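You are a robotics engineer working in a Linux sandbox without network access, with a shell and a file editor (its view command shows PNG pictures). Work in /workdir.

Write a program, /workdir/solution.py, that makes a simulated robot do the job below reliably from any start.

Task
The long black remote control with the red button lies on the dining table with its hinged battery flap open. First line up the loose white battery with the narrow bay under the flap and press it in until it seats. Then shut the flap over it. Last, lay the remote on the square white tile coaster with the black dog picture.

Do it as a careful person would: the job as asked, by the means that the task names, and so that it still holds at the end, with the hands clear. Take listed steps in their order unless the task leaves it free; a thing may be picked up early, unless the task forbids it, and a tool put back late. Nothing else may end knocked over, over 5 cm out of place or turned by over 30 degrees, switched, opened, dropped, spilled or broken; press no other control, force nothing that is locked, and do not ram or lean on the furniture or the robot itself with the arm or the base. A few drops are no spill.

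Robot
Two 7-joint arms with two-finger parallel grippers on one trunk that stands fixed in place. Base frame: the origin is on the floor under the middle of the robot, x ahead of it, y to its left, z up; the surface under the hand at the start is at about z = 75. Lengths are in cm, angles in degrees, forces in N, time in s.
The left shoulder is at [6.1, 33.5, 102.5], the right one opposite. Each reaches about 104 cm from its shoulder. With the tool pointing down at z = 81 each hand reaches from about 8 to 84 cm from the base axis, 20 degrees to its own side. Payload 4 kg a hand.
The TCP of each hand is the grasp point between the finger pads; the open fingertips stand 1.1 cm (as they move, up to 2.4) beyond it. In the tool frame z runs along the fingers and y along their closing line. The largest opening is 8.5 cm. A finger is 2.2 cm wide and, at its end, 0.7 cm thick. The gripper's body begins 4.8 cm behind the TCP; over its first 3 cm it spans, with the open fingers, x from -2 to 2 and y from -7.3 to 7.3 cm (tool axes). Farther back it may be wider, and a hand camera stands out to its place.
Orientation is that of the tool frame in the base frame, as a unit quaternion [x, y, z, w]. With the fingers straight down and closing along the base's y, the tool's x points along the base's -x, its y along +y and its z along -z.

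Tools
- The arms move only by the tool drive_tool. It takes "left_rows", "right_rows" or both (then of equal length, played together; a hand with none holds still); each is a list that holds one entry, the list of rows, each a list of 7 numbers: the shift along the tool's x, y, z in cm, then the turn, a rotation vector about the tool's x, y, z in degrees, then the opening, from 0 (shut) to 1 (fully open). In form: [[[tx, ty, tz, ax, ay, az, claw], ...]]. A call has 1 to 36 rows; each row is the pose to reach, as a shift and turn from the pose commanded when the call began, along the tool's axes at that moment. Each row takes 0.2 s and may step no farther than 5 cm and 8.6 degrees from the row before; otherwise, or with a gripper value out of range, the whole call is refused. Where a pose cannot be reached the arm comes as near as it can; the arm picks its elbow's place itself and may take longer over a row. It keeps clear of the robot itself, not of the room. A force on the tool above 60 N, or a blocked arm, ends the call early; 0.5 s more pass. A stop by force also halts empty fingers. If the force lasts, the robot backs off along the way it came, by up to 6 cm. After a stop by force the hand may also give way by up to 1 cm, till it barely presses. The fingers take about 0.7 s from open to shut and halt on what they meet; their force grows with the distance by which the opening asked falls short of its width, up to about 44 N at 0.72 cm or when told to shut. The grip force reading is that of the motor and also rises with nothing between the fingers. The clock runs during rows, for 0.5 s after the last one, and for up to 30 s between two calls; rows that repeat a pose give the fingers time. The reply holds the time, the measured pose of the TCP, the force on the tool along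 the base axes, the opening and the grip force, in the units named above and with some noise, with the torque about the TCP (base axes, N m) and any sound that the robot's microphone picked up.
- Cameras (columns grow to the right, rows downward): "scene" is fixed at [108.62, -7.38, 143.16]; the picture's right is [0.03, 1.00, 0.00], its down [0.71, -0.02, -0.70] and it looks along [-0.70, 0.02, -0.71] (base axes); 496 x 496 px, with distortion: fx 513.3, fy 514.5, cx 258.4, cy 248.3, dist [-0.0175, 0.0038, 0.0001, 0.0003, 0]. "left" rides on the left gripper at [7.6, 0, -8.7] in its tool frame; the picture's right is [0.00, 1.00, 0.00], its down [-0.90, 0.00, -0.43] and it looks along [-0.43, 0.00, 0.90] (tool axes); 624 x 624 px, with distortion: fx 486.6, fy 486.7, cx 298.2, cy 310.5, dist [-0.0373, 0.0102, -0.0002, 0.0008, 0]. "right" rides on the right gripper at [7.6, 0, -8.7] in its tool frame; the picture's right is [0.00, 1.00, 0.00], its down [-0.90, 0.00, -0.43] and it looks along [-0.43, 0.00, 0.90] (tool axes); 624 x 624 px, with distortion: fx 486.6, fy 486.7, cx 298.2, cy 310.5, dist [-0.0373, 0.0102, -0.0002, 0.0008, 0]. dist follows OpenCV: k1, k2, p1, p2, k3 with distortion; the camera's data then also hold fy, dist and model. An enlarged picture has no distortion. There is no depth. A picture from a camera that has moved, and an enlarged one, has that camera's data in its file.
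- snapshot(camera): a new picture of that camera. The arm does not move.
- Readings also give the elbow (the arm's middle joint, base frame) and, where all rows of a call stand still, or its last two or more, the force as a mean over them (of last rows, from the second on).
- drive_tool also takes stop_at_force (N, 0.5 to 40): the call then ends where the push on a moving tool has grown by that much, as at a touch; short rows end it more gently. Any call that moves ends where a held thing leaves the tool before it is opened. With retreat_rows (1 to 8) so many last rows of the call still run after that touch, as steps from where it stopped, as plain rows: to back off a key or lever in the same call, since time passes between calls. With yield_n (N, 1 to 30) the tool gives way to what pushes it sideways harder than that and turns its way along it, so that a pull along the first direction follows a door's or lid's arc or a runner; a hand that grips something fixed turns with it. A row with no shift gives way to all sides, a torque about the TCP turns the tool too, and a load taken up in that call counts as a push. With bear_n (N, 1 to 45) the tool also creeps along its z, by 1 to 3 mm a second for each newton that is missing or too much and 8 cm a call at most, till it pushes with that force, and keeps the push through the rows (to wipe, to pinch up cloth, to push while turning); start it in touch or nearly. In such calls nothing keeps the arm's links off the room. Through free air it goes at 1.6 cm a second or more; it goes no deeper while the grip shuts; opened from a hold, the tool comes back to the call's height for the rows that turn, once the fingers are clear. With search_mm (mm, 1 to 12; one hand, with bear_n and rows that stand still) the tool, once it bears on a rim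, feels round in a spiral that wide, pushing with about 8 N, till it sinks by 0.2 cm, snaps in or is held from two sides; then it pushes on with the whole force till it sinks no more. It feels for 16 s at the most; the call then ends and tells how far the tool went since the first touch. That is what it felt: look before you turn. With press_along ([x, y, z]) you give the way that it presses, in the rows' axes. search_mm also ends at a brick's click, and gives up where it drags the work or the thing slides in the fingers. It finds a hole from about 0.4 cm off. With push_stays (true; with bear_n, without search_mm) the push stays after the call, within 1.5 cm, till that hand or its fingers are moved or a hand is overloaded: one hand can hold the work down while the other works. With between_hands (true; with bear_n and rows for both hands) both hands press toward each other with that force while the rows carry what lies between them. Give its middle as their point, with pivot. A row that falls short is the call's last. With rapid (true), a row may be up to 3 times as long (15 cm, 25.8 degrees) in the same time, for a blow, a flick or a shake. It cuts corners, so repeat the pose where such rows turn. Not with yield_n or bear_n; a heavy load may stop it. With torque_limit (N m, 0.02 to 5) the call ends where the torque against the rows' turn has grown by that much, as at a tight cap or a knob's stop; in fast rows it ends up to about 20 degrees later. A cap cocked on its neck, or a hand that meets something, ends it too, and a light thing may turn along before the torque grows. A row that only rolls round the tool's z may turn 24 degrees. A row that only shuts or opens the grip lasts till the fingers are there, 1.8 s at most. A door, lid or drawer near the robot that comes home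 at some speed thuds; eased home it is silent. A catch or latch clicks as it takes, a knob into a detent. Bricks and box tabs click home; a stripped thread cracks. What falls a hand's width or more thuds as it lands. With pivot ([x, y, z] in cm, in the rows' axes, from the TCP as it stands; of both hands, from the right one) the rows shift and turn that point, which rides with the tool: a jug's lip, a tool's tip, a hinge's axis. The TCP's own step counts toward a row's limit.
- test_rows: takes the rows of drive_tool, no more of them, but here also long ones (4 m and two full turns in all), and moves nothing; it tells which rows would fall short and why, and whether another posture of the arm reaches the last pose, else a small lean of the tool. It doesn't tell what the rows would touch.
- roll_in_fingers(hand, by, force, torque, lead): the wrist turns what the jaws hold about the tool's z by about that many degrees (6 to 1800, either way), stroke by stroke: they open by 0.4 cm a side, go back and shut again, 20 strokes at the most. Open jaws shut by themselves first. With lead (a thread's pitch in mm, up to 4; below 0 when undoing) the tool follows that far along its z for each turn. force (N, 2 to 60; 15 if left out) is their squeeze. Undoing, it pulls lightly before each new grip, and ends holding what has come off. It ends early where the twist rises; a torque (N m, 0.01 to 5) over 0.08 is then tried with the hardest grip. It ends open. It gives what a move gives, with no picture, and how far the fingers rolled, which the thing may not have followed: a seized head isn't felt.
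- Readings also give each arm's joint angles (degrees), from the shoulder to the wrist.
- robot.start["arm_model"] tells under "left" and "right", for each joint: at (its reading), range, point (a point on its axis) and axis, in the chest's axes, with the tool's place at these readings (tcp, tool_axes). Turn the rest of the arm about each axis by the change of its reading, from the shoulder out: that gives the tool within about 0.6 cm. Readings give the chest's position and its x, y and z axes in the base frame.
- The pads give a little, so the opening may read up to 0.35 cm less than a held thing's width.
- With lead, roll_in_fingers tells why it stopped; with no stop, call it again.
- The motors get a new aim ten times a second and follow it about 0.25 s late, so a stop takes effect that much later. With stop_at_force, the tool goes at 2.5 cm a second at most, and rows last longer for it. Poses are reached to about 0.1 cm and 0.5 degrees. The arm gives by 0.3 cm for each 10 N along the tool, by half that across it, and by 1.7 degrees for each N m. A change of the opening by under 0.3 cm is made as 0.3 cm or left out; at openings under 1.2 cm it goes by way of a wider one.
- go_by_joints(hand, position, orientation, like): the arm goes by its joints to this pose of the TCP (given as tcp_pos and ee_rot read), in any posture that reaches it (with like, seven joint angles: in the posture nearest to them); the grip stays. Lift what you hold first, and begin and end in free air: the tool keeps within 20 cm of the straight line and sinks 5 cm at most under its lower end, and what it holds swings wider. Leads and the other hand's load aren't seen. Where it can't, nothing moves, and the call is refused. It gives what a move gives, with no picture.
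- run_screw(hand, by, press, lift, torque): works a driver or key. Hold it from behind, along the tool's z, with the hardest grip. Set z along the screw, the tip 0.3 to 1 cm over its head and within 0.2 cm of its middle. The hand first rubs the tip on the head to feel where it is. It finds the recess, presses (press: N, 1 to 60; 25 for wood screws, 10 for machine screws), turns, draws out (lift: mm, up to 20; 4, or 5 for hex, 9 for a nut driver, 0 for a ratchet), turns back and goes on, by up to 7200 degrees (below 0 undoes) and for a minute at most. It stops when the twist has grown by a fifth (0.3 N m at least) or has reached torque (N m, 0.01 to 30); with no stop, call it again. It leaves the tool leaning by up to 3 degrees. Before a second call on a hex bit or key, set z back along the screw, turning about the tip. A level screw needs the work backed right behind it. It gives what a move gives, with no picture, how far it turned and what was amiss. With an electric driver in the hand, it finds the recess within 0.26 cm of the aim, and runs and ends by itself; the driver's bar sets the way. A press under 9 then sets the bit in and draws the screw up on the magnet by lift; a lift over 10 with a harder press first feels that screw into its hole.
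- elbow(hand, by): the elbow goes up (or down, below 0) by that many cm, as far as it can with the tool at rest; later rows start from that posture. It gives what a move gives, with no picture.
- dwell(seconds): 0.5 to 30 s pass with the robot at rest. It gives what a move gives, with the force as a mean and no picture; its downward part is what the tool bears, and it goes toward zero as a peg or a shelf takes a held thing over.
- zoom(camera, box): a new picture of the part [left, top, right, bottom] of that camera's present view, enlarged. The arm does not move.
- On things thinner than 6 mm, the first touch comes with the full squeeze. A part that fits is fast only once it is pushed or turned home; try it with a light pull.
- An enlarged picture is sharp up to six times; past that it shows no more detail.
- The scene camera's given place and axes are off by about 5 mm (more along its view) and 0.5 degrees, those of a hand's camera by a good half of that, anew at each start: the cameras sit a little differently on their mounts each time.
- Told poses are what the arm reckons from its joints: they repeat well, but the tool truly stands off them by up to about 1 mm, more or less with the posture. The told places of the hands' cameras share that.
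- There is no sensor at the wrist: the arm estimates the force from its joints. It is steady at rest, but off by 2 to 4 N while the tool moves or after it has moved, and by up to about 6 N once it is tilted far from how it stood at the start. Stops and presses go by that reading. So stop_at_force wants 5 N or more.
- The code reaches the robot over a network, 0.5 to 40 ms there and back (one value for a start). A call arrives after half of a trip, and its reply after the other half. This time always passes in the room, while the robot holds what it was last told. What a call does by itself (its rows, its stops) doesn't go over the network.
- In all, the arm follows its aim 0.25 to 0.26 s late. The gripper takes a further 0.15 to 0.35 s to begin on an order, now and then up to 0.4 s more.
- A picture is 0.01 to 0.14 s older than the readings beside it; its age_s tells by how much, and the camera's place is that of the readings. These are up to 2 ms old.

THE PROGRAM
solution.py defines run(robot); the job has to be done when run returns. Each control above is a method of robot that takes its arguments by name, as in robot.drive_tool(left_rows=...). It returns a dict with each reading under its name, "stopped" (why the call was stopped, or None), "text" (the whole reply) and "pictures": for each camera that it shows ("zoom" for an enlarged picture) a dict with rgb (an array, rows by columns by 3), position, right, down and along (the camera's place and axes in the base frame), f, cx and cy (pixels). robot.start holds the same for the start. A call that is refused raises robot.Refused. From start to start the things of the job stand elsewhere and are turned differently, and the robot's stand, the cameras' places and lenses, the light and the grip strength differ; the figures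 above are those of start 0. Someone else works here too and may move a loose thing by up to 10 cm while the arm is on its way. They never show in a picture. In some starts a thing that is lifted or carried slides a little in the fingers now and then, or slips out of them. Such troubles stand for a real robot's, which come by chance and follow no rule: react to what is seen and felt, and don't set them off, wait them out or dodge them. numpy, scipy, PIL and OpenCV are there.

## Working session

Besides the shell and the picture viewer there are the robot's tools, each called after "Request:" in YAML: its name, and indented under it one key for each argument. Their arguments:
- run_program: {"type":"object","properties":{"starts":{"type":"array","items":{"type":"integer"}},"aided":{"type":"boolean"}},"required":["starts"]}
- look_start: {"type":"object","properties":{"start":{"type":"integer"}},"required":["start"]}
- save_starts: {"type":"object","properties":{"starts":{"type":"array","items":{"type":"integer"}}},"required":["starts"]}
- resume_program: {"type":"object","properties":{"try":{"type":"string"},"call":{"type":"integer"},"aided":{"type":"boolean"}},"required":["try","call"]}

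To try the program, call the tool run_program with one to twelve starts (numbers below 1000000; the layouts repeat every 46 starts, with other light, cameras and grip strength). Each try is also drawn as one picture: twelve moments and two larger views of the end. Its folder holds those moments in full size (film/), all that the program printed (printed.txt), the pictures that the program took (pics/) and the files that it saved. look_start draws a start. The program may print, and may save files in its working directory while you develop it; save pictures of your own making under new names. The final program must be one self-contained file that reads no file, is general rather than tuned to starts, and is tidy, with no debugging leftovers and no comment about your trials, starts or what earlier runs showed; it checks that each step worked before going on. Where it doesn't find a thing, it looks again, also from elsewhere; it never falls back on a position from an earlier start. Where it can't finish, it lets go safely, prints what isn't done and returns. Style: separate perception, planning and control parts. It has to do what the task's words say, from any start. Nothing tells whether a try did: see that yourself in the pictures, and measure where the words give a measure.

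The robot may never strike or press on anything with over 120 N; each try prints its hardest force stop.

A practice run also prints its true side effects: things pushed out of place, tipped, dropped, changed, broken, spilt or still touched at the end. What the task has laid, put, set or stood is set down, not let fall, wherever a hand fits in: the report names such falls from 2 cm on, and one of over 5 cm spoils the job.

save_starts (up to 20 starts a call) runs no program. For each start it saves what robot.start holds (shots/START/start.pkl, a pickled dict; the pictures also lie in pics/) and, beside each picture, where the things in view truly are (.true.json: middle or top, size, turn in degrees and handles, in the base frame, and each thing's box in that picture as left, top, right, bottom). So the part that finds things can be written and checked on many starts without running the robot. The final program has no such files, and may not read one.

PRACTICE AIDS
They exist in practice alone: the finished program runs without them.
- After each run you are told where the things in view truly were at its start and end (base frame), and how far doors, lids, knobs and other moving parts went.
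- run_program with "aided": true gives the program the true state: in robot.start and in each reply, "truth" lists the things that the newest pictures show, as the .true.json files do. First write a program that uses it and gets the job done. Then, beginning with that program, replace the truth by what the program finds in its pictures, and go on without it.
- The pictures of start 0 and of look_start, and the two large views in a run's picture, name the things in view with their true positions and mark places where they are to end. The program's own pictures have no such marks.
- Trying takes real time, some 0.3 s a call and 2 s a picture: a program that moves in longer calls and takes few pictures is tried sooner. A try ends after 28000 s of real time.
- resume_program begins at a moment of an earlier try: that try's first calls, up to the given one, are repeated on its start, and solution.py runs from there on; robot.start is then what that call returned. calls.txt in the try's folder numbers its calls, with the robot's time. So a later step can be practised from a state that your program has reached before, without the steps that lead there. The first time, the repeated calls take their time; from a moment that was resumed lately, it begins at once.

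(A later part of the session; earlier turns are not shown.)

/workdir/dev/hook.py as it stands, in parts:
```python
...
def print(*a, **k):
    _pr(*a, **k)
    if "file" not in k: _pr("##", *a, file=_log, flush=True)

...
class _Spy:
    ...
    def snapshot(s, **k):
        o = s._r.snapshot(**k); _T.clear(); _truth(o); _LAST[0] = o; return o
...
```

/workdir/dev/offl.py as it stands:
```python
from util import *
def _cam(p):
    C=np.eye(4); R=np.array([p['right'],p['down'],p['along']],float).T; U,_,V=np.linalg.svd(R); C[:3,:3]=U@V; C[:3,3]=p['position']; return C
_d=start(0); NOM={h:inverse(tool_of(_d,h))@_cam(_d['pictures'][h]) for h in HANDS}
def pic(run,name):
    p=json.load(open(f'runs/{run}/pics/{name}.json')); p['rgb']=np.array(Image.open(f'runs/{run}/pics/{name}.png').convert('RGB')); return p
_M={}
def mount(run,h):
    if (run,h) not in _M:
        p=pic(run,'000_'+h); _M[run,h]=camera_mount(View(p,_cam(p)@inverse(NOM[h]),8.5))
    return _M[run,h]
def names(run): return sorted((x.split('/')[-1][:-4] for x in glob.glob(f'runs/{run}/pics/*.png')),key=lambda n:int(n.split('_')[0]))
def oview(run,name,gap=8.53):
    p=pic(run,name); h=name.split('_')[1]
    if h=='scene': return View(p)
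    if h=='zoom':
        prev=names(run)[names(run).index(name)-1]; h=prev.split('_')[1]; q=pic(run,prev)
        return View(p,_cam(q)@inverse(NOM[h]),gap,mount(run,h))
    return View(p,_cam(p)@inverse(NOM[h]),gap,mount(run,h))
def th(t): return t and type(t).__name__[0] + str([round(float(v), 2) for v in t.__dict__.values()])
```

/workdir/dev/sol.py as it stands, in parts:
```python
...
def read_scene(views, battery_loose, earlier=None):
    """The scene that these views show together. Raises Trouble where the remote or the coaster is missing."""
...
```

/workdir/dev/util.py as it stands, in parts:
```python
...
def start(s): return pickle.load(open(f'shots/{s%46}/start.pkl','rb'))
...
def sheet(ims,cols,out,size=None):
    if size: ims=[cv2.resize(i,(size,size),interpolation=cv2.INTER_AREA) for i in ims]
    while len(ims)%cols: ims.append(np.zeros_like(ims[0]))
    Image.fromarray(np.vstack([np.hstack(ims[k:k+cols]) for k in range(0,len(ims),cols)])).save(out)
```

```bash
cd /workdir; cat src/b_see.py | sed -n 300,572p
```

```text
def is_coaster(view, coaster, fit, hidden=0.0):
    """A white square, with a dark picture in its middle wherever that is in sight."""
    inside = patch(coaster.pose, (-4.3, 4.3), (-4.3, 4.3), COASTER_HEIGHT, 15)
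    around = patch(coaster.pose, (-9, 9), (-9, 9), 0)
    if fit.match < 0.65 or fit.seen < 0.3 or not looks_white(view, inside, around, hidden):
        return False
    middle = patch(coaster.pose, (-2.5, 2.5), (-2.5, 2.5), COASTER_HEIGHT, 15)
    seen = view.sees(middle, hidden)
    white = np.percentile(view.at(view.whiteness, inside[view.sees(inside, hidden)]), 70)
    return seen.mean() < 0.7 or np.mean(view.at(view.whiteness, middle[seen]) < white - 0.25) > 0.1


def bare_share(view, remote):
    """How much of the remote's face shows bare table instead."""
    face = carry(remote.pose, REMOTE_FACE)
    face = face[view.sees(face, view.cover(remote.shape[-2:], 0.2) if remote.flap > 25 else 0.0)]
    return np.sum(view.at(view.wood, face)) / max(len(face), 10)


def is_remote(view, remote, fit, least_match=0.45, least_seen=0.25):
    return fit.match > least_match and fit.seen > least_seen and bare_share(view, remote) <= 0.1


def at_height(view, thing, base):
    """The thing moved along the view's line of sight till it lies at this height."""
    place = thing.pose[:3, 3]
    ray = view.origin - place
    return thing.laid(*(place + ray * (base - thing.base) / ray[2])[:2], thing.yaw, base)


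def battery_candidates(view, remote, coaster):
    hidden = view.cover(coaster.shape, view.slack)
    for x, y, yaw in bright_rectangles(view, *Battery.size, BATTERY_RADIUS, hidden, 5):
        guess = Battery(x, y, yaw)
        for base in (0.0, 1.1, 2.0) if remote.is_under(guess.pose[:3, 3], margin=2.0) else (0.0,):
            battery, fit = fit_thing([view], at_height(view, guess, base), 0.6, hidden=hidden)
            if is_battery(view, battery, fit, hidden):
                yield battery, fit


def coaster_candidates(view, remote, expected):
    hidden = view.cover(remote.shape, view.slack)
    guesses = [Coaster(*place) for place in bright_rectangles(view, *Coaster.size, COASTER_HEIGHT, hidden, 4)]
    for guess in guesses + ([expected] if expected else []):
        coaster, fit = fit_thing([view], guess, 1.0 + view.slack, hidden=hidden)
        if is_coaster(view, coaster, fit, hidden):
            yield coaster, fit


def remote_candidates(view):
    """Start from small red spots, find the way the black body runs from there, then fit its outline."""
    grid = table_grid(RED_BUTTON[2])
    red = view.at(view.redness, grid) * view.sees(grid)
    spots = cv2.GaussianBlur(red, (0, 0), 2.0) - cv2.GaussianBlur(red, (0, 0), 6.0)
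    yaws = np.arange(0.0, 360.0, 5.0)
    for i, j in peaks(spots - 0.12, 8, 4):
        guesses = [Remote(*(grid[i, j] - carry(turn(Z, yaw), RED_BUTTON))[:2], yaw) for yaw in yaws]
        points = np.array([carry(guess.pose, REMOTE_FACE) for guess in guesses])
        black = np.where(view.sees(points), np.clip(view.at(view.blackness, points), -2.4, -1.7), -2.0).mean(axis=1)
        crests = np.flatnonzero(black == ndimage.maximum_filter1d(black, 9, mode="wrap"))
        for k, flap in itertools.product(crests[np.argsort(-black[crests])[:2]], FLAP_GUESSES):
            remote, fit = fit_remote(view, replace(guesses[k], flap=flap), 1.2)
            if is_remote(view, remote, fit) and np.linalg.norm(carry(remote.pose, RED_BUTTON) - grid[i, j]) < 1.2:
                yield remote, fit


def fit_remote(view, remote, reach):
    found, fit = fit_thing([view], remote, reach, {"x": 2.0, "y": 2.0, "yaw": 20.0, "flap": 5.0})
    return replace(found, flap=float(np.clip(found.flap, 0.0, 125.0))), fit


def refind_remote(view, remote, hidden=0.0):
    """The remote's exact pose in a close view, if it still lies about where it did."""
    doubt = {"x": 1.0, "y": 1.0, "yaw": 0.2, "flap": 0.5}
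    if remote.tilt_x or remote.tilt_y:
        doubt |= {"base": 0.1, "tilt_x": 0.5, "tilt_y": 1.0}
    found, fit = fit_thing([view], remote, 0.9, doubt, hidden)
    if not is_remote(view, found, fit, least_match=0.3, least_seen=0.1) or apart(found, remote) > 1.5:
        raise Trouble("the remote control is not where it was")
    return found


def refind_battery(view, battery):
    """The battery's exact pose in a close view, if it still lies about where it did."""
    found, fit = fit_thing([view], battery, 1.2)
    if not is_battery(view, found, fit):                 # in a lamp's glare the table is as bright as the battery
        found, fit = fit_thing([view], battery, 0.7, either_way=True)
    if fit.match < 0.7 or view.at(view.warmth, found.pose[:3, 3]) > 0.65 or apart(found, battery) > 1.8:
        raise Trouble("the battery is not where it was")
    return found


def battery_in_bay(view, remote):
    """Does a close view show the battery lying lengthwise in the bay?"""
    x, y, z = carry(remote.pose, SEAT)
    seated = Battery(x, y, remote.yaw, z - TABLE_Z - BATTERY_RADIUS)
    found, fit = fit_thing([view], seated, 0.8, {"x": 1.0, "y": 1.0, "yaw": 10.0, "base": 0.4})
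    return fit.match > 0.45 and fit.seen > 0.4 and lies_in_bay(found, remote)


def with_polarity(view, battery):
    """The battery turned so that its x points to the plus end, judged by the end that faces the camera."""
    if carry(inverse(battery.pose), view.origin)[0] < 0:
        battery = replace(battery, yaw=wrap(battery.yaw + 180))
    return battery if nub_contrast(view, battery) > 0.42 else replace(battery, yaw=wrap(battery.yaw + 180))


def nub_contrast(view, battery):
    """How much the middle of the end toward the battery's x stands out from the rest of that end."""
    def colour(radii, out):
        ring = [[BATTERY_LENGTH / 2 + out, r * cosd(a), r * sind(a)] for r in radii for a in range(0, 360, 30)]
        return np.stack([view.at(view.log_rgb[..., k], carry(battery.pose, ring)) for k in range(3)], -1)

    face = np.median(colour((0.42, 0.52), 0.0), axis=0)
    return float(np.percentile(np.linalg.norm(colour((0.05, 0.12, 0.2), 0.06) - face, axis=1), 85))


def battery_in_hand(view, grasp):
    """Refine the held battery's pose in the tool frame. The pads leave it free only in their own plane."""
    def pose_of(values):
        return frame((values[0], 0.0, values[1])) @ grasp @ frame(axis=inverse(grasp)[:3, 1], angle=values[2])

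    def shape_of(values):
        return placed(BATTERY_SHAPE, view.tool @ pose_of(values))

    blue = np.exp(view.whiteness)
    inside = 0.8 * np.vstack(shape_of(np.zeros(3))) + 0.2 * carry(view.tool, grasp[:3, 3])
    sights = [(view, 2.5 * blue / np.median(view.at(blue, inside)), view.hidden)]
    fit = fit_outline(sights, shape_of, np.zeros(3), (0.8, 0.005, 0.1), 0.5, spacing=0.08)
    if fit.match < 0.85:
        fits = [fit_outline(sights, shape_of, (slid, 0.0, 0.0), (0.8, 0.25, 6.0), 0.7, spacing=0.08)
                for slid in (0.0, -0.8, 0.8)]
        fit = max(fits + [fit], key=lambda fit: fit.match)
    return pose_of(fit.values), fit


# ---- the table and what else stands on it ----------------------------------------------

def table_inland(views):
    """Map, in cells of 1 cm, of how far each place lies inside the table's edge."""
    grid = table_grid(0.0, 1.0)
    bare = np.any([view.sees(grid) & (view.at(view.wood, grid) > 0.5)
                   & (view.at(view.warmth, grid) > view.table_tint[0] - 0.2)
                   for view in views if view.tool is not None], axis=0)
    labels, count = ndimage.label(ndimage.binary_opening(bare, np.ones((5, 5))))
    top = np.zeros(bare.shape, np.uint8)
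    if count:
        largest = labels == np.argmax(np.bincount(labels.ravel())[1:]) + 1
        cv2.fillConvexPoly(top, cv2.convexHull(np.argwhere(largest)[:, ::-1].astype(np.int32)), 1)
    return ndimage.distance_transform_edt(top) - ndimage.distance_transform_edt(1 - top)


def on_map(chart, points):
    return sample(chart, (np.asarray(points)[..., :2] - (AREA_X[0], AREA_Y[0]))[..., ::-1])


def find_clutter(views, inland, things):
    """Points filling all else on the table: the space that no view sees through, built up from the table."""
    grid = table_grid(0.0, 1.0)[inland > 2.0]
    space = grid + np.arange(0.5, CLUTTER_TOP)[:, None, None] * Z
    clear, foreign = np.zeros((2,) + space.shape[:2], bool)
    for view in views:
        pixels, wood = view.project(space), view.wood
        shrink = 2 * int(0.6 * view.slack * view.scale(grid).mean()) + 1
        known = view.cover([part for thing in things for part in thing.shape], view.slack + 0.5)
        clear |= sample(cv2.erode(wood, np.ones((shrink, shrink))), pixels, outside=0.0) > 0.5
        if view.tool is not None:
            foreign |= view.sees(space, known) & (sample(wood, pixels) < 0.5)
    solid = np.logical_and.accumulate(~clear, axis=0) & np.logical_or.accumulate(foreign[::-1], axis=0)[::-1]
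    points = space[solid & foreign[0]]
    return points[cKDTree(points).query_ball_point(points, 2.0, return_length=True) > 2]     # without stray specks


@dataclass(frozen=True)
class Scene:
    remote: Remote
    battery: Battery                     # None once it is in the bay, or if it is not in sight
    coaster: Coaster
    clutter: np.ndarray
    inland: np.ndarray

    @property
    def on_coaster(self):
        return apart(self.remote, self.coaster) < 1.5


def most_likely(views, candidates, inland, near=None):
    """The best fit on the table and the view it is from; of look-alikes, rather the one near another thing."""
    found = [(fit.quality - 0.25 * view.slack - (0.004 * apart(thing, near) if near else 0.0), thing, view)
             for view in views for thing, fit in candidates(view)
             if on_map(inland, thing.pose[:3, 3]) > -2.0 - max(thing.size) / 2]
    return max(found, key=lambda entry: entry[0])[1:] if found else (None, None)


def showing(views, thing):
    """The hands' views in which most of a thing is in the picture."""
    points = carry(thing.pose, thing.footprint())
    return [view for view in views if view.tool is not None and view.sees(points).mean() > 0.5]


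def fit_jointly(views, guesses, reach, doubt):
    """The best of some guesses, each refined in all the views together."""
    views = showing(views, guesses[0])
    if len(views) < 2:
        return guesses[0]
    return max((fit_thing(views, guess, reach, doubt) for guess in guesses), key=lambda entry: entry[1].match)[0]


def with_support(views, remote, coaster, best_view):
    """The remote as it rests: on the table, flat on the coaster, or propped up by the coaster or the battery."""
    if coaster.is_under(remote.pose[:3, 3], margin=-1.5):
        return at_height(best_view, remote, COASTER_HEIGHT)
    guesses = [replace(remote, base=0.3, flap=flap) for flap in (FLAP_OPEN, 0.0)]
    doubt = {"x": 2.0, "y": 2.0, "yaw": 10.0, "flap": 5.0, "base": 0.7, "tilt_x": 4.0, "tilt_y": 8.0}
    propped = fit_jointly(views, guesses, 1.5, doubt)
    underside = carry(propped.pose, propped.footprint(15))
    heights, on_coaster = underside[:, 2] - TABLE_Z, coaster.is_under(underside, margin=-0.4)
    if not on_coaster.any() and (heights.max() < 1.0 or propped.base < 0.35):
        return remote
    return replace(propped, base=propped.base + max(0.0, np.max(COASTER_HEIGHT * on_coaster - heights) - 0.2))


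def with_flap(views, remote):
    """The remote's best fit, with the flap's angle that suits all views together."""
    trials = [[(view, *fit_remote(view, replace(remote, flap=flap), 0.6 + view.slack)) for view in views]
              for flap in FLAP_GUESSES]
    fits = max(trials, key=lambda trial: sum(fit.match * fit.seen for _, _, fit in trial))
    return max(fits, key=lambda entry: entry[2].quality - 0.25 * entry[0].slack)[1]


def table_shows_through(views, coaster):
    """Does some hand's view show bare table where this coaster would be?"""
    face = patch(coaster.pose, (-4.0, 4.0), (-4.0, 4.0), COASTER_HEIGHT)
    return any(np.mean(view.sees(face) * view.at(view.wood, face)) > 0.15 for view in views if view.tool is not None)


def find_coaster(views, inland, remote, expected):
    """The coaster, or None. A lamp's glare can look like it from one side, but not from the others."""
    def candidates(view):
        return [(coaster, fit) for coaster, fit in coaster_candidates(view, remote, expected)
                if not table_shows_through(views, coaster)]

    return most_likely(views, candidates, inland)[0]


def find_battery(views, inland, remote, coaster):
    """The loose battery, on the table or on the remote; None if it is not in sight."""
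    battery, best_view = most_likely(views, lambda view: battery_candidates(view, remote, coaster), inland, near=remote)
    if battery is None or not remote.is_under(battery.pose[:3, 3], margin=3.0):
        return battery
    guesses = [at_height(best_view, battery, base) for base in (0.5, 0.0, 1.1, 2.0)]
    raised = fit_jointly(views, guesses, 0.8, {"x": 2.0, "y": 2.0, "yaw": 15.0, "base": 1.0, "tilt_y": 5.0})
    if remote.base == 0 and remote.is_under(raised.pose[:3, 3], margin=0.3):
        return replace(raised, base=max(raised.base, PLATE_HEIGHT))
    return at_height(best_view, battery, 0.0)


def read_scene(views, battery_loose, earlier=None):
    """The scene that these views show together. Raises Trouble where the remote or the coaster is missing."""
    inland = table_inland(views)
    remote, best_view = most_likely(views, remote_candidates, inland)
    if remote is None:
        raise Trouble("the remote control is not in sight")
    coaster = find_coaster(views, inland, remote, earlier and earlier.coaster)
    if coaster is None:
        raise Trouble("the coaster is not in sight")
    remote = with_flap(views, with_support(views, remote, coaster, best_view))
    battery = find_battery(views, inland, remote, coaster) if battery_loose else None
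    things = [thing for thing in (remote, battery, coaster) if thing]
    return Scene(remote, battery, coaster, find_clutter(views, inland, things), inland)
```

```bash
cd /workdir; cat runs/023_start121/calls.txt | awk '{printf "%s:%s:%s ", $1,$2,substr($4,1,5)}'; echo; cat > dev/t_121.py <<'EOF'
from offl import *
run='023_start121'
for n in ['034_right','036_right','110_right','136_right','138_right']:
    v=oview(run,n); T=v.tool
    print(n,T[:3,3].round(1),'z',T[:3,2].round(2),'x',T[:3,0].round(2))
for ns in (['004_right','008_right','012_left','016_left','017_scene'],['052_right','056_right','060_left','064_left','065_scene'],['096_left','099_left','103_right','106_right','107_scene'],['122_right','125_right','129_left','132_left','133_scene']):
    sc=read_scene([oview(run,n) for n in ns],False); print(th(sc.remote))
sheet([oview(run,n).rgb for n in ['034_right','036_right','082_left','110_right','136_right','138_right']],3,'/tmp/a.png',500)
EOF
python3 dev/t_121.py; ls runs/023_start121/film
```

```text
1:5.4:drive 2:8.3:drive 3:8.3:snaps 4:13.7:drive 5:15.2:drive 6:15.3:snaps 7:20.6:drive 8:23.4:drive 9:23.4:snaps 10:28.8:drive 11:30.4:drive 12:30.4:snaps 13:30.4:snaps 14:36.6:test_ 15:41.9:drive 16:44.0:drive 17:44.1:snaps 18:44.1:zoom 19:46.5:drive 20:48.1:go_by 21:53.5:drive 22:54.8:drive 23:55.7:test_ 24:60.6:drive 25:60.6:snaps 26:62.6:drive 27:62.6:snaps 28:65.8:drive 29:67.2:drive 30:72.5:drive 31:76.9:drive 32:79.5:drive 33:81.1:drive 34:83.4:drive 35:85.3:drive 36:86.9:drive 37:91.4:drive 38:91.5:snaps 39:96.8:drive 40:98.4:drive 41:98.4:snaps 42:103.8:drive 43:105.1:drive 44:105.1:snaps 45:110.5:drive 46:112.0:drive 47:112.0:snaps 48:112.1:snaps 49:118.0:test_ 50:124.1:drive 51:125.7:drive 52:125.7:snaps 53:127.9:drive 54:127.9:snaps 55:130.5:drive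 56:132.0:drive 57:134.1:drive 58:135.2:drive 59:136.7:drive 60:136.8:snaps 61:136.8:snaps 62:141.2:drive 63:141.2:snaps 64:143.3:drive 65:143.3:snaps 66:144.5:drive 67:147.2:drive 68:151.4:drive 69:152.8:drive 70:155.1:drive 71:157.3:drive 72:158.8:drive 73:161.3:drive 74:161.4:snaps 75:166.7:drive 76:168.3:drive 77:168.3:snaps 78:173.7:drive 79:175.0:drive 80:175.0:snaps 81:180.4:drive 82:181.7:drive 83:181.8:snaps 84:181.8:snaps 85:185.1:test_ 86:189.9:drive 87:189.9:snaps 88:192.5:drive 89:197.9:drive 90:203.0:drive 91:205.3:drive 92:209.0:drive 93:210.9:drive 94:212.4:drive 95:216.2:drive 96:216.2:snaps 97:221.6:drive 98:223.1:drive 99:223.2:snaps 100:228.5:drive 101:230.1:drive 102:230.1:snaps 103:235.4:drive 104:237.0:drive 105:237.0:snaps 106:237.1:snaps 107:240.6:test_ 108:244.4:drive 109:244.4:snaps 110:246.4:drive 111:246.4:snaps 112:249.6:drive 113:251.1:drive 114:256.5:drive 115:258.4:drive 116:261.4:drive 117:262.9:drive 118:265.3:drive 119:267.2:drive 120:268.6:drive 121:272.3:drive 122:272.4:snaps 123:277.7:drive 124:279.1:drive 125:279.1:snaps 126:284.4:drive 127:286.0:drive 128:286.0:snaps 129:291.4:drive 130:292.7:drive 131:292.7:snaps 132:292.8:snaps 
034_right [66.1 -7.6 85.6] z [ 0.21 -0.15 -0.97] x [ 0.79 -0.56  0.26]
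036_right [67.1 -8.4 81. ] z [ 0.22 -0.15 -0.97] x [ 0.79 -0.56  0.26]
110_right [64.2 -0.1 87.4] z [-0.  0. -1.] x [ 0.25 -0.97 -0.  ]
136_right [66.4 -7.3 86. ] z [ 0.01  0.01 -1.  ] x [ 0.25 -0.97 -0.  ]
138_right [66.2 -7.4 80.9] z [ 0. -0. -1.] x [ 0.25 -0.97  0.  ]
R[69.42, -9.32, 54.86, 0.0, 0.0, 0.0, 116.29]
R[65.76, -6.45, 194.98, 0.0, 0.0, 0.0, 117.67]
R[65.77, -6.63, 194.7, 0.0, 0.0, 0.0, 117.69]
R[65.93, -6.43, 194.68, 0.0, 0.0, 0.0, 0.0]
00_0s.png
01_21s.png
02_42s.png
03_61s.png
04_85s.png
05_104s.png
06_132s.png
07_153s.png
08_193s.png
09_229s.png
10_278s.png
11_293s.png
```

View /tmp/a.png

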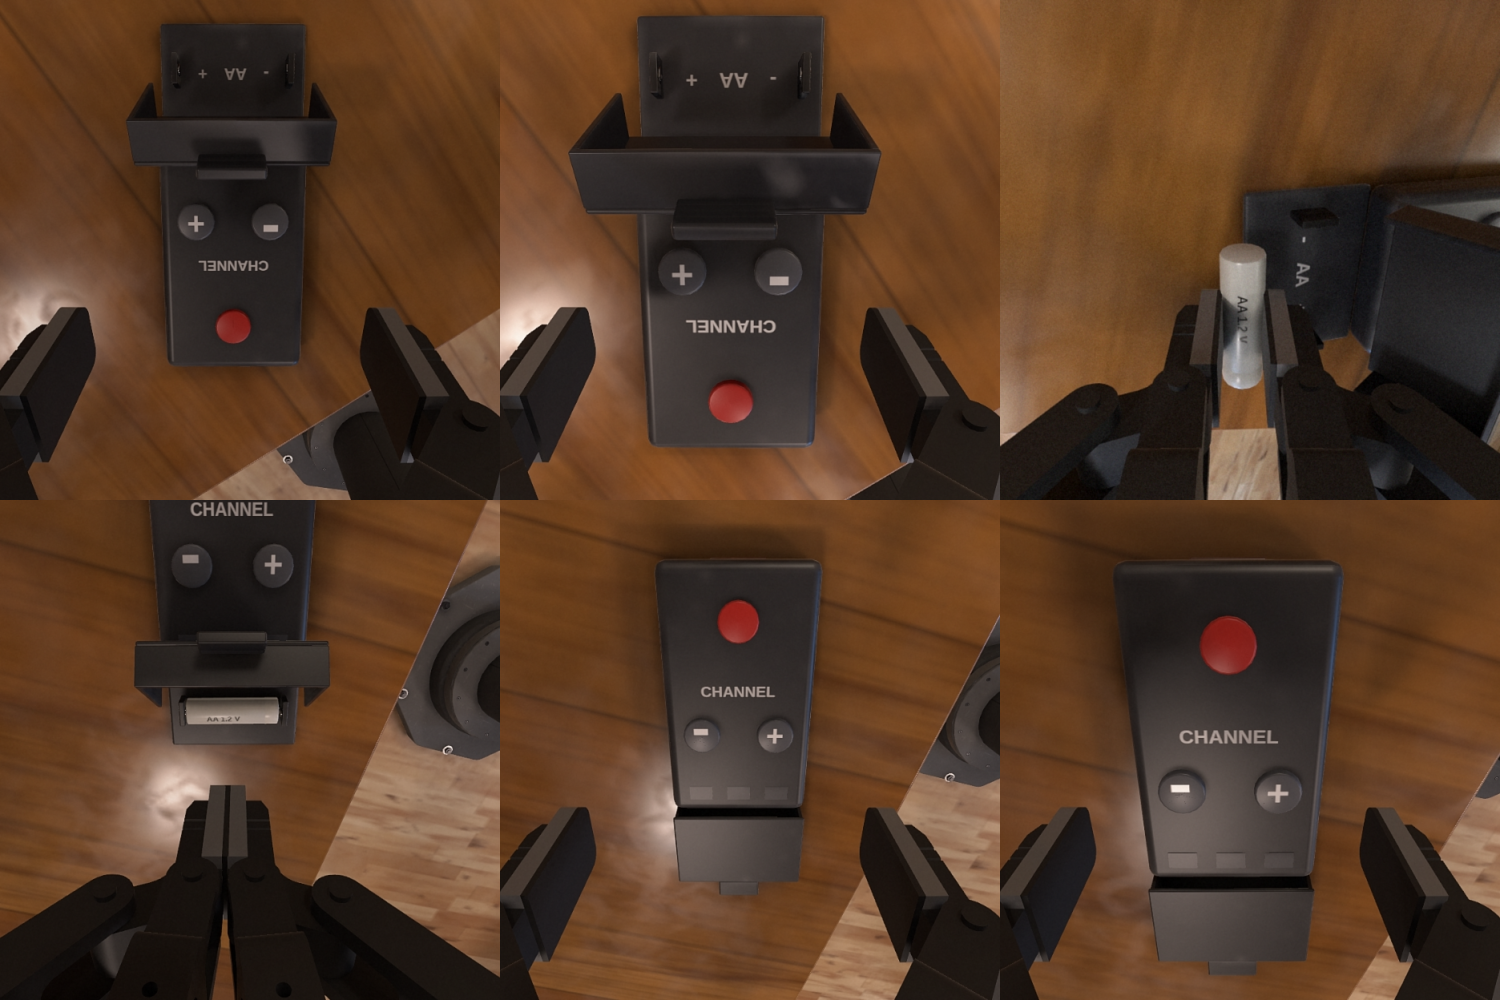

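```bash
cd /workdir; printf 'def run(robot):\n    pass\n' > solution.py
```

```text
(no output)
```

Request:
resume_program:
  try: "023_start121"
  call: 73

```text
start 121: the program ran to its end; ended at 161 s after 0 calls; force stops 0; side effects: none; picture: runs/029_start121/film.png
truly, at the start (base frame, cm): remote control middle [69.0, -9.7, 76.0], turned 55.0 degrees; remote control battery flap middle [71.3, -11.4, 80.2], turned to 118.0 degrees (shut 0.0, open 125.0); tile coaster middle [64.2, -33.9, 75.4], turned -157.0 degrees; remote control channel down button middle [67.3, -10.7, 77.2], slid to -0.0 (shut 0.0, open 0.2); remote control power button middle [63.9, -6.1, 77.2], slid to -0.0 (shut 0.0, open 0.2); remote control channel up button middle [69.4, -7.8, 77.2], slid to -0.0 (shut 0.0, open 0.2); battery middle [73.1, 15.0, 75.7], turned -180.0 degrees
truly, at the end (base frame, cm): remote control middle [65.7, -6.5, 76.0], turned -165.0 degrees; remote control battery flap middle [65.0, -3.8, 80.2], turned to 119.5 degrees (shut 0.0, open 125.0); tile coaster middle [64.2, -33.9, 75.4], turned -157.0 degrees; remote control power button middle [67.3, -12.6, 77.2], slid to -0.0 (shut 0.0, open 0.2); remote control channel up button middle [64.2, -7.8, 77.2], slid to -0.0 (shut 0.0, open 0.2); remote control channel down button middle [67.7, -6.9, 77.2], slid to -0.0 (shut 0.0, open 0.2); battery middle [64.2, -0.4, 76.1], turned -165.0 degrees
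truly, parts that move: remote control battery flap turns from 0 (shut) to 125 (open) degrees: 118 at the start, 118 to 119.5 on the way, 119.5 at the end; remote control channel down button slides from 0 (shut) to 2 (open) mm: -0 at the start, -0 to 0.7 on the way, -0 at the end; remote control power button slides from 0 (shut) to 2 (open) mm: -0 at the start, -0 to -0 on the way, -0 at the end; remote control channel up button slides from 0 (shut) to 2 (open) mm: -0 at the start, -0 to -0 on the way, -0 at the end; front charger bay slides from 0 (shut) to 0 (open) mm: -0 at the start, -0 to -0 on the way, -0 at the end; back charger bay slides from 0 (shut) to 0 (open) mm: -0 at the start, -0 to -0 on the way, -0 at the end; lighter switch slides from 0 (shut) to 10 (open) mm: 0 at the start, 0 to 0 on the way, 0 at the end
```

Request:
resume_program:
  try: "023_start121"
  call: 37

```text
start 121: the program ran to its end; ended at 91 s after 0 calls; force stops 0; side effects: none; picture: runs/030_start121/film.png
truly, at the start (base frame, cm): remote control middle [69.0, -9.7, 76.0], turned 55.0 degrees; remote control battery flap middle [71.3, -11.4, 80.2], turned to 118.0 degrees (shut 0.0, open 125.0); tile coaster middle [64.2, -33.9, 75.4], turned -157.0 degrees; remote control channel down button middle [67.3, -10.7, 77.2], slid to -0.0 (shut 0.0, open 0.2); remote control power button middle [63.9, -6.1, 77.2], slid to -0.0 (shut 0.0, open 0.2); remote control channel up button middle [69.4, -7.8, 77.2], slid to -0.0 (shut 0.0, open 0.2); battery middle [73.1, 15.0, 75.7], turned -180.0 degrees
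truly, at the end (base frame, cm): remote control middle [65.7, -6.3, 76.0], turned -165.0 degrees; remote control battery flap middle [65.0, -3.6, 80.2], turned to 119.1 degrees (shut 0.0, open 125.0); tile coaster middle [64.2, -33.9, 75.4], turned -157.0 degrees; remote control power button middle [67.3, -12.4, 77.2], slid to -0.0 (shut 0.0, open 0.2); remote control channel up button middle [64.2, -7.6, 77.2], slid to -0.0 (shut 0.0, open 0.2); battery middle [73.1, 15.0, 75.7], turned -180.0 degrees; remote control channel down button middle [67.7, -6.7, 77.2], slid to -0.0 (shut 0.0, open 0.2)
truly, parts that move: remote control battery flap turns from 0 (shut) to 125 (open) degrees: 118 at the start, 118 to 119.1 on the way, 119.1 at the end; remote control channel down button slides from 0 (shut) to 2 (open) mm: -0 at the start, -0 to 0.7 on the way, -0 at the end; remote control power button slides from 0 (shut) to 2 (open) mm: -0 at the start, -0 to -0 on the way, -0 at the end; remote control channel up button slides from 0 (shut) to 2 (open) mm: -0 at the start, -0 to -0 on the way, -0 at the end; front charger bay slides from 0 (shut) to 0 (open) mm: -0 at the start, -0 to -0 on the way, -0 at the end; back charger bay slides from 0 (shut) to 0 (open) mm: -0 at the start, -0 to -0 on the way, -0 at the end; lighter switch slides from 0 (shut) to 10 (open) mm: 0 at the start, 0 to 0 on the way, 0 at the end
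```

Request:
resume_program:
  try: "023_start121"
  call: 31

```text
start 121: the program ran to its end; ended at 77 s after 0 calls; force stops 0; side effects: remote is still touched; picture: runs/031_start121/film.png
truly, at the start (base frame, cm): remote control middle [69.0, -9.7, 76.0], turned 55.0 degrees; remote control battery flap middle [71.3, -11.4, 80.2], turned to 118.0 degrees (shut 0.0, open 125.0); tile coaster middle [64.2, -33.9, 75.4], turned -157.0 degrees; remote control channel down button middle [67.3, -10.7, 77.2], slid to -0.0 (shut 0.0, open 0.2); remote control power button middle [63.9, -6.1, 77.2], slid to -0.0 (shut 0.0, open 0.2); remote control channel up button middle [69.4, -7.8, 77.2], slid to -0.0 (shut 0.0, open 0.2); battery middle [73.1, 15.0, 75.7], turned -180.0 degrees
truly, at the end (base frame, cm): remote control middle [65.0, -7.0, 78.5], turned -165.0 degrees; remote control battery flap middle [64.2, -4.2, 82.7], turned to 118.0 degrees (shut 0.0, open 125.0); tile coaster middle [64.2, -33.9, 75.4], turned -157.0 degrees; remote control channel up button middle [63.4, -8.3, 79.6], slid to -0.0 (shut 0.0, open 0.2); remote control channel down button middle [66.9, -7.4, 79.6], slid to -0.0 (shut 0.0, open 0.2); remote control power button middle [66.5, -13.0, 79.6], slid to -0.0 (shut 0.0, open 0.2); battery middle [73.1, 15.0, 75.7], turned -180.0 degrees; jar candle middle [95.0, -25.0, 80.0], turned -180.0 degrees; candle lid middle [95.0, -25.0, 85.2], turned -180.0 degrees; back charger bay middle [93.8, 12.5, 78.6], slid to -0.0 (shut 0.0, open 0.0); battery charger middle [93.0, 14.2, 76.5], turned -180.0 degrees; front charger bay middle [93.8, 16.7, 78.6], slid to -0.0 (shut 0.0, open 0.0); arc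 lighter middle [98.3, 25.0, 75.7], turned -90.0 degrees
truly, parts that move: remote control battery flap turns from 0 (shut) to 125 (open) degrees: 118 at the start, 118 to 118 on the way, 118 at the end; remote control channel down button slides from 0 (shut) to 2 (open) mm: -0 at the start, -0 to -0 on the way, -0 at the end; remote control power button slides from 0 (shut) to 2 (open) mm: -0 at the start, -0 to -0 on the way, -0 at the end; remote control channel up button slides from 0 (shut) to 2 (open) mm: -0 at the start, -0 to -0 on the way, -0 at the end; front charger bay slides from 0 (shut) to 0 (open) mm: -0 at the start, -0 to -0 on the way, -0 at the end; back charger bay slides from 0 (shut) to 0 (open) mm: -0 at the start, -0 to -0 on the way, -0 at the end; lighter switch slides from 0 (shut) to 10 (open) mm: 0 at the start, 0 to 0 on the way, 0 at the end
```

```bash
cd /workdir; cat > solution.py <<'EOF'
def run(robot):
    print(robot.start["text"])
    robot.snapshot(camera="right")
    robot.snapshot(camera="scene")
EOF
```

```text
(no output)
```

Request:
resume_program:
  try: "023_start121"
  call: 32

```text
start 121: the program ran to its end; ended at 82 s after 2 calls; force stops 0; side effects: remote is still touched; picture: runs/032_start121/film.png
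truly, at the start (base frame, cm): remote control middle [69.0, -9.7, 76.0], turned 55.0 degrees; remote control battery flap middle [71.3, -11.4, 80.2], turned to 118.0 degrees (shut 0.0, open 125.0); tile coaster middle [64.2, -33.9, 75.4], turned -157.0 degrees; remote control channel down button middle [67.3, -10.7, 77.2], slid to -0.0 (shut 0.0, open 0.2); remote control power button middle [63.9, -6.1, 77.2], slid to -0.0 (shut 0.0, open 0.2); remote control channel up button middle [69.4, -7.8, 77.2], slid to -0.0 (shut 0.0, open 0.2); battery middle [73.1, 15.0, 75.7], turned -180.0 degrees
truly, at the end (base frame, cm): remote control middle [65.1, -7.0, 76.0], turned -165.0 degrees; remote control battery flap middle [64.4, -4.2, 80.2], turned to 118.1 degrees (shut 0.0, open 125.0); tile coaster middle [64.2, -33.9, 75.4], turned -157.0 degrees; remote control channel up button middle [63.6, -8.2, 77.2], slid to -0.0 (shut 0.0, open 0.2); remote control channel down button middle [67.1, -7.3, 77.2], slid to -0.0 (shut 0.0, open 0.2); remote control power button middle [66.7, -13.0, 77.2], slid to -0.0 (shut 0.0, open 0.2); battery middle [73.1, 15.0, 75.7], turned -180.0 degrees; jar candle middle [95.0, -25.0, 80.0], turned -180.0 degrees; candle lid middle [95.0, -25.0, 85.2], turned -180.0 degrees; back charger bay middle [93.8, 12.5, 78.6], slid to -0.0 (shut 0.0, open 0.0); battery charger middle [93.0, 14.2, 76.5], turned -180.0 degrees; front charger bay middle [93.8, 16.7, 78.6], slid to -0.0 (shut 0.0, open 0.0); arc lighter middle [98.3, 25.0, 75.7], turned -90.0 degrees
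truly, parts that move: remote control battery flap turns from 0 (shut) to 125 (open) degrees: 118 at the start, 118 to 118.1 on the way, 118.1 at the end; remote control channel down button slides from 0 (shut) to 2 (open) mm: -0 at the start, -0 to -0 on the way, -0 at the end; remote control power button slides from 0 (shut) to 2 (open) mm: -0 at the start, -0 to -0 on the way, -0 at the end; remote control channel up button slides from 0 (shut) to 2 (open) mm: -0 at the start, -0 to -0 on the way, -0 at the end; back charger bay slides from 0 (shut) to 0 (open) mm: -0 at the start, -0 to -0 on the way, -0 at the end; front charger bay slides from 0 (shut) to 0 (open) mm: -0 at the start, -0 to -0 on the way, -0 at the end
t: 81.9
left_tcp_pos: [53.95, 37.96, 103.95]
left_ee_rot: [0.416, 0.89, -0.08, 0.17]
left_ft_force: [-1.1, -0.4, 0.0]
left_wrist_torque: [0.17, -0.22, -0.06]
left_finger_gap: 8.51
left_gripper_force: 0.1
left_joint angles: [4.5, 19.4, 32.5, 90.9, -33.5, 70.5, -92.9]
left_elbow: [20.3, 32.49, 142.13]
right_tcp_pos: [65.48, -8.28, 77.14]
right_ee_rot: [0.605, 0.785, 0.082, -0.103]
right_ft_force: [-0.6, 0.7, -1.1]
right_wrist_torque: [-0.11, 0.03, 0.03]
right_finger_gap: 7.2
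right_gripper_force: 38.6
right_joint angles: [-3.9, 71.1, -52.9, 58.7, 38.1, 64.9, 68.2]
right_elbow: [45.49, -36.52, 116.6]
right joints allow a turn about the tool's z of: [280.0, -120.0]
chest position: [-0.0, -0.02, 102.49]
chest axes: [[1.0, 0.0, 0.0], [0.0, 1.0, 0.0], [0.0, 0.0, 1.0]]
stopped in row 23 (right hand): the force on the tool changed by as much as was asked; the commanded pose now lies on the row's line, as far along as the tool got
```

```bash
cd /workdir; cat > solution.py <<'EOF'
def run(robot):
    print(robot.start["text"])
    robot.snapshot(camera="right")
    robot.snapshot(camera="scene")
EOF
ls runs/032_start121/pics
```

```text
047_right.json
047_right.png
048_scene.json
048_scene.png
```

Request:
resume_program:
  try: "023_start121"
  call: 33

```text
start 121: the program ran to its end; ended at 83 s after 2 calls; force stops 0; side effects: none; picture: runs/033_start121/film.png
truly, at the start (base frame, cm): remote control middle [69.0, -9.7, 76.0], turned 55.0 degrees; remote control battery flap middle [71.3, -11.4, 80.2], turned to 118.0 degrees (shut 0.0, open 125.0); tile coaster middle [64.2, -33.9, 75.4], turned -157.0 degrees; remote control channel down button middle [67.3, -10.7, 77.2], slid to -0.0 (shut 0.0, open 0.2); remote control power button middle [63.9, -6.1, 77.2], slid to -0.0 (shut 0.0, open 0.2); remote control channel up button middle [69.4, -7.8, 77.2], slid to -0.0 (shut 0.0, open 0.2); battery middle [73.1, 15.0, 75.7], turned -180.0 degrees
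truly, at the end (base frame, cm): remote control middle [65.1, -7.0, 76.0], turned -165.0 degrees; remote control battery flap middle [64.4, -4.2, 80.2], turned to 118.1 degrees (shut 0.0, open 125.0); tile coaster middle [64.2, -33.9, 75.4], turned -157.0 degrees; remote control channel up button middle [63.6, -8.2, 77.2], slid to -0.0 (shut 0.0, open 0.2); remote control channel down button middle [67.1, -7.3, 77.2], slid to -0.0 (shut 0.0, open 0.2); remote control power button middle [66.7, -13.0, 77.2], slid to -0.0 (shut 0.0, open 0.2); battery middle [73.1, 15.0, 75.7], turned -180.0 degrees; jar candle middle [95.0, -25.0, 80.0], turned -180.0 degrees; candle lid middle [95.0, -25.0, 85.2], turned -180.0 degrees; back charger bay middle [93.8, 12.5, 78.6], slid to -0.0 (shut 0.0, open 0.0); battery charger middle [93.0, 14.2, 76.5], turned -180.0 degrees; front charger bay middle [93.8, 16.7, 78.6], slid to -0.0 (shut 0.0, open 0.0); arc lighter middle [98.3, 25.0, 75.7], turned -90.0 degrees
truly, parts that move: remote control battery flap turns from 0 (shut) to 125 (open) degrees: 118 at the start, 118 to 118.1 on the way, 118.1 at the end; remote control channel down button slides from 0 (shut) to 2 (open) mm: -0 at the start, -0 to -0 on the way, -0 at the end; remote control power button slides from 0 (shut) to 2 (open) mm: -0 at the start, -0 to -0 on the way, -0 at the end; remote control channel up button slides from 0 (shut) to 2 (open) mm: -0 at the start, -0 to -0 on the way, -0 at the end; back charger bay slides from 0 (shut) to 0 (open) mm: -0 at the start, -0 to -0 on the way, -0 at the end; front charger bay slides from 0 (shut) to 0 (open) mm: -0 at the start, -0 to -0 on the way, -0 at the end
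t: 83.2
left_tcp_pos: [53.95, 37.96, 103.95]
left_ee_rot: [0.416, 0.89, -0.08, 0.17]
left_ft_force: [-1.1, -0.4, -0.3]
left_mean force: [-1.16, -0.39, -0.2]
left_wrist_torque: [0.17, -0.22, -0.06]
left_finger_gap: 8.51
left_gripper_force: 0.3
left_joint angles: [4.5, 19.4, 32.5, 90.9, -33.5, 70.5, -92.9]
left_elbow: [20.3, 32.5, 142.09]
right_tcp_pos: [65.48, -8.28, 77.15]
right_ee_rot: [0.605, 0.785, 0.081, -0.104]
right_ft_force: [-0.5, 0.7, -1.1]
right_mean force: [-0.46, 0.64, -1.03]
right_wrist_torque: [-0.09, 0.08, 0.02]
right_finger_gap: 8.51
right_gripper_force: 0.1
right_joint angles: [-3.9, 71.1, -52.9, 58.7, 38.1, 64.9, 68.2]
right_elbow: [45.5, -36.51, 116.57]
right joints allow a turn about the tool's z of: [280.0, -120.0]
chest position: [-0.0, -0.02, 102.49]
chest axes: [[1.0, 0.0, 0.0], [0.0, 1.0, 0.0], [0.0, 0.0, 1.0]]
```

Request:
resume_program:
  try: "023_start121"
  call: 35

```text
start 121: the program ran to its end; ended at 88 s after 2 calls; force stops 0; side effects: none; picture: runs/034_start121/film.png
truly, at the start (base frame, cm): remote control middle [69.0, -9.7, 76.0], turned 55.0 degrees; remote control battery flap middle [71.3, -11.4, 80.2], turned to 118.0 degrees (shut 0.0, open 125.0); tile coaster middle [64.2, -33.9, 75.4], turned -157.0 degrees; remote control channel down button middle [67.3, -10.7, 77.2], slid to -0.0 (shut 0.0, open 0.2); remote control power button middle [63.9, -6.1, 77.2], slid to -0.0 (shut 0.0, open 0.2); remote control channel up button middle [69.4, -7.8, 77.2], slid to -0.0 (shut 0.0, open 0.2); battery middle [73.1, 15.0, 75.7], turned -180.0 degrees
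truly, at the end (base frame, cm): remote control middle [65.1, -7.0, 76.0], turned -165.0 degrees; remote control battery flap middle [64.4, -4.2, 80.2], turned to 118.1 degrees (shut 0.0, open 125.0); tile coaster middle [64.2, -33.9, 75.4], turned -157.0 degrees; remote control power button middle [66.7, -13.0, 77.2], slid to -0.0 (shut 0.0, open 0.2); remote control channel up button middle [63.6, -8.2, 77.2], slid to -0.0 (shut 0.0, open 0.2); remote control channel down button middle [67.1, -7.3, 77.2], slid to -0.0 (shut 0.0, open 0.2); battery middle [73.1, 15.0, 75.7], turned -180.0 degrees; candle lid middle [95.0, -25.0, 85.2], turned -180.0 degrees; jar candle middle [95.0, -25.0, 80.0], turned -180.0 degrees; back charger bay middle [93.8, 12.5, 78.6], slid to -0.0 (shut 0.0, open 0.0); battery charger middle [93.0, 14.2, 76.5], turned -180.0 degrees; front charger bay middle [93.8, 16.7, 78.6], slid to -0.0 (shut 0.0, open 0.0)
truly, parts that move: remote control battery flap turns from 0 (shut) to 125 (open) degrees: 118 at the start, 118 to 118.1 on the way, 118.1 at the end; remote control channel down button slides from 0 (shut) to 2 (open) mm: -0 at the start, -0 to -0 on the way, -0 at the end; remote control power button slides from 0 (shut) to 2 (open) mm: -0 at the start, -0 to -0 on the way, -0 at the end; remote control channel up button slides from 0 (shut) to 2 (open) mm: -0 at the start, -0 to -0 on the way, -0 at the end; back charger bay slides from 0 (shut) to 0 (open) mm: -0 at the start, -0 to -0 on the way, -0 at the end; front charger bay slides from 0 (shut) to 0 (open) mm: -0 at the start, -0 to -0 on the way, -0 at the end
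t: 87.5
left_tcp_pos: [53.95, 37.96, 103.95]
left_ee_rot: [0.416, 0.89, -0.08, 0.17]
left_ft_force: [-1.1, -0.4, -0.1]
left_mean force: [-1.17, -0.48, -0.27]
left_wrist_torque: [0.15, -0.23, -0.07]
left_finger_gap: 8.51
left_gripper_force: 0.3
left_joint angles: [4.5, 19.4, 32.5, 90.9, -33.5, 70.5, -92.9]
left_elbow: [20.3, 32.5, 142.09]
right_tcp_pos: [66.02, -10.56, 85.81]
right_ee_rot: [0.606, 0.785, 0.081, -0.103]
right_ft_force: [0.5, 1.2, -1.3]
right_mean force: [0.18, 1.17, -1.19]
right_wrist_torque: [-0.04, 0.14, -0.06]
right_finger_gap: 8.51
right_gripper_force: 0.1
right_joint angles: [-5.6, 64.8, -54.8, 54.8, 34.3, 74.1, 70.8]
right_elbow: [43.6, -37.51, 120.87]
right joints allow a turn about the tool's z of: [280.0, -110.0]
chest position: [-0.0, -0.02, 102.49]
chest axes: [[1.0, 0.0, 0.0], [0.0, 1.0, 0.0], [0.0, 0.0, 1.0]]
```

Request:
resume_program:
  try: "023_start121"
  call: 36

```text
start 121: the program ran to its end; ended at 89 s after 2 calls; force stops 0; side effects: none; picture: runs/035_start121/film.png
truly, at the start (base frame, cm): remote control middle [69.0, -9.7, 76.0], turned 55.0 degrees; remote control battery flap middle [71.3, -11.4, 80.2], turned to 118.0 degrees (shut 0.0, open 125.0); tile coaster middle [64.2, -33.9, 75.4], turned -157.0 degrees; remote control channel down button middle [67.3, -10.7, 77.2], slid to -0.0 (shut 0.0, open 0.2); remote control power button middle [63.9, -6.1, 77.2], slid to -0.0 (shut 0.0, open 0.2); remote control channel up button middle [69.4, -7.8, 77.2], slid to -0.0 (shut 0.0, open 0.2); battery middle [73.1, 15.0, 75.7], turned -180.0 degrees
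truly, at the end (base frame, cm): remote control middle [65.1, -7.0, 76.0], turned -165.0 degrees; remote control battery flap middle [64.4, -4.2, 80.2], turned to 118.1 degrees (shut 0.0, open 125.0); tile coaster middle [64.2, -33.9, 75.4], turned -157.0 degrees; remote control power button middle [66.7, -13.0, 77.2], slid to -0.0 (shut 0.0, open 0.2); remote control channel down button middle [67.1, -7.3, 77.2], slid to -0.0 (shut 0.0, open 0.2); remote control channel up button middle [63.6, -8.2, 77.2], slid to -0.0 (shut 0.0, open 0.2); battery middle [73.1, 15.0, 75.7], turned -180.0 degrees; candle lid middle [95.0, -25.0, 85.2], turned -180.0 degrees; jar candle middle [95.0, -25.0, 80.0], turned -180.0 degrees; back charger bay middle [93.8, 12.5, 78.6], slid to -0.0 (shut 0.0, open 0.0); battery charger middle [93.0, 14.2, 76.5], turned -180.0 degrees; front charger bay middle [93.8, 16.7, 78.6], slid to -0.0 (shut 0.0, open 0.0)
truly, parts that move: remote control battery flap turns from 0 (shut) to 125 (open) degrees: 118 at the start, 118 to 118.1 on the way, 118.1 at the end; remote control channel down button slides from 0 (shut) to 2 (open) mm: -0 at the start, -0 to -0 on the way, -0 at the end; remote control power button slides from 0 (shut) to 2 (open) mm: -0 at the start, -0 to -0 on the way, -0 at the end; remote control channel up button slides from 0 (shut) to 2 (open) mm: -0 at the start, -0 to -0 on the way, -0 at the end; back charger bay slides from 0 (shut) to 0 (open) mm: -0 at the start, -0 to -0 on the way, -0 at the end; front charger bay slides from 0 (shut) to 0 (open) mm: -0 at the start, -0 to -0 on the way, -0 at the end
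t: 89.1
left_tcp_pos: [53.95, 37.96, 103.95]
left_ee_rot: [0.416, 0.89, -0.08, 0.17]
left_ft_force: [-1.0, -0.9, 0.0]
left_mean force: [-1.09, -0.81, -0.01]
left_wrist_torque: [0.25, -0.22, -0.04]
left_finger_gap: 8.51
left_gripper_force: 0.3
left_joint angles: [4.5, 19.4, 32.5, 90.9, -33.5, 70.5, -92.9]
left_elbow: [20.3, 32.5, 142.09]
right_tcp_pos: [66.11, -10.5, 94.01]
right_ee_rot: [0.605, 0.785, 0.081, -0.104]
right_ft_force: [-0.6, 1.4, -0.1]
right_mean force: [-0.88, 1.02, 0.17]
right_wrist_torque: [-0.09, -0.02, -0.03]
right_finger_gap: 8.51
right_gripper_force: 0.1
right_joint angles: [-3.8, 60.6, -57.4, 46.6, 33.0, 84.7, 71.5]
right_elbow: [42.3, -36.31, 123.57]
right joints allow a turn about the tool's z of: [270.0, -110.0]
chest position: [-0.0, -0.02, 102.49]
chest axes: [[1.0, 0.0, 0.0], [0.0, 1.0, 0.0], [0.0, 0.0, 1.0]]
```

```bash
cd /workdir; tail -8 runs/030_start121/calls.txt; cat runs/032_start121/calls.txt | tail -5; ls runs/023_start121/film
```

```text
30 72.5 s drive_tool
31 76.9 s drive_tool
32 79.5 s drive_tool
33 81.1 s drive_tool
34 83.4 s drive_tool
35 85.3 s drive_tool
36 86.9 s drive_tool
37 91.4 s drive_tool
30 72.5 s drive_tool
31 76.9 s drive_tool
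32 81.9 s drive_tool
33 81.9 s snapshot
34 82.0 s snapshot
00_0s.png
01_21s.png
02_42s.png
03_61s.png
04_85s.png
05_104s.png
06_132s.png
07_153s.png
08_193s.png
09_229s.png
10_278s.png
11_293s.png
```

Request:
resume_program:
  try: "030_start121"
  call: 32

```text
start 121: the program ran to its end; ended at 82 s after 2 calls; force stops 0; side effects: remote is still touched; picture: runs/036_start121/film.png
truly, at the start (base frame, cm): remote control middle [69.0, -9.7, 76.0], turned 55.0 degrees; remote control battery flap middle [71.3, -11.4, 80.2], turned to 118.0 degrees (shut 0.0, open 125.0); tile coaster middle [64.2, -33.9, 75.4], turned -157.0 degrees; remote control channel down button middle [67.3, -10.7, 77.2], slid to -0.0 (shut 0.0, open 0.2); remote control power button middle [63.9, -6.1, 77.2], slid to -0.0 (shut 0.0, open 0.2); remote control channel up button middle [69.4, -7.8, 77.2], slid to -0.0 (shut 0.0, open 0.2); battery middle [73.1, 15.0, 75.7], turned -180.0 degrees
truly, at the end (base frame, cm): remote control middle [65.1, -7.0, 76.0], turned -165.0 degrees; remote control battery flap middle [64.4, -4.2, 80.2], turned to 118.1 degrees (shut 0.0, open 125.0); tile coaster middle [64.2, -33.9, 75.4], turned -157.0 degrees; remote control channel up button middle [63.6, -8.2, 77.2], slid to -0.0 (shut 0.0, open 0.2); remote control channel down button middle [67.1, -7.3, 77.2], slid to -0.0 (shut 0.0, open 0.2); remote control power button middle [66.7, -13.0, 77.2], slid to -0.0 (shut 0.0, open 0.2); battery middle [73.1, 15.0, 75.7], turned -180.0 degrees; jar candle middle [95.0, -25.0, 80.0], turned -180.0 degrees; candle lid middle [95.0, -25.0, 85.2], turned -180.0 degrees; back charger bay middle [93.8, 12.5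, 78.6], slid to -0.0 (shut 0.0, open 0.0); battery charger middle [93.0, 14.2, 76.5], turned -180.0 degrees; front charger bay middle [93.8, 16.7, 78.6], slid to -0.0 (shut 0.0, open 0.0); arc lighter middle [98.3, 25.0, 75.7], turned -90.0 degrees
truly, parts that move: remote control battery flap turns from 0 (shut) to 125 (open) degrees: 118 at the start, 118 to 118.1 on the way, 118.1 at the end; remote control channel down button slides from 0 (shut) to 2 (open) mm: -0 at the start, -0 to -0 on the way, -0 at the end; remote control power button slides from 0 (shut) to 2 (open) mm: -0 at the start, -0 to -0 on the way, -0 at the end; remote control channel up button slides from 0 (shut) to 2 (open) mm: -0 at the start, -0 to -0 on the way, -0 at the end; back charger bay slides from 0 (shut) to 0 (open) mm: -0 at the start, -0 to -0 on the way, -0 at the end; front charger bay slides from 0 (shut) to 0 (open) mm: -0 at the start, -0 to -0 on the way, -0 at the end
t: 81.9
left_tcp_pos: [53.95, 37.96, 103.95]
left_ee_rot: [0.416, 0.89, -0.08, 0.17]
left_ft_force: [-1.1, -0.4, 0.0]
left_wrist_torque: [0.17, -0.22, -0.06]
left_finger_gap: 8.51
left_gripper_force: 0.1
left_joint angles: [4.5, 19.4, 32.5, 90.9, -33.5, 70.5, -92.9]
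left_elbow: [20.3, 32.49, 142.13]
right_tcp_pos: [65.48, -8.28, 77.14]
right_ee_rot: [0.605, 0.785, 0.082, -0.103]
right_ft_force: [-0.6, 0.7, -1.1]
right_wrist_torque: [-0.11, 0.03, 0.03]
right_finger_gap: 7.2
right_gripper_force: 38.6
right_joint angles: [-3.9, 71.1, -52.9, 58.7, 38.1, 64.9, 68.2]
right_elbow: [45.49, -36.52, 116.6]
right joints allow a turn about the tool's z of: [280.0, -120.0]
chest position: [-0.0, -0.02, 102.49]
chest axes: [[1.0, 0.0, 0.0], [0.0, 1.0, 0.0], [0.0, 0.0, 1.0]]
stopped in row 23 (right hand): the force on the tool changed by as much as was asked; the commanded pose now lies on the row's line, as far along as the tool got
```

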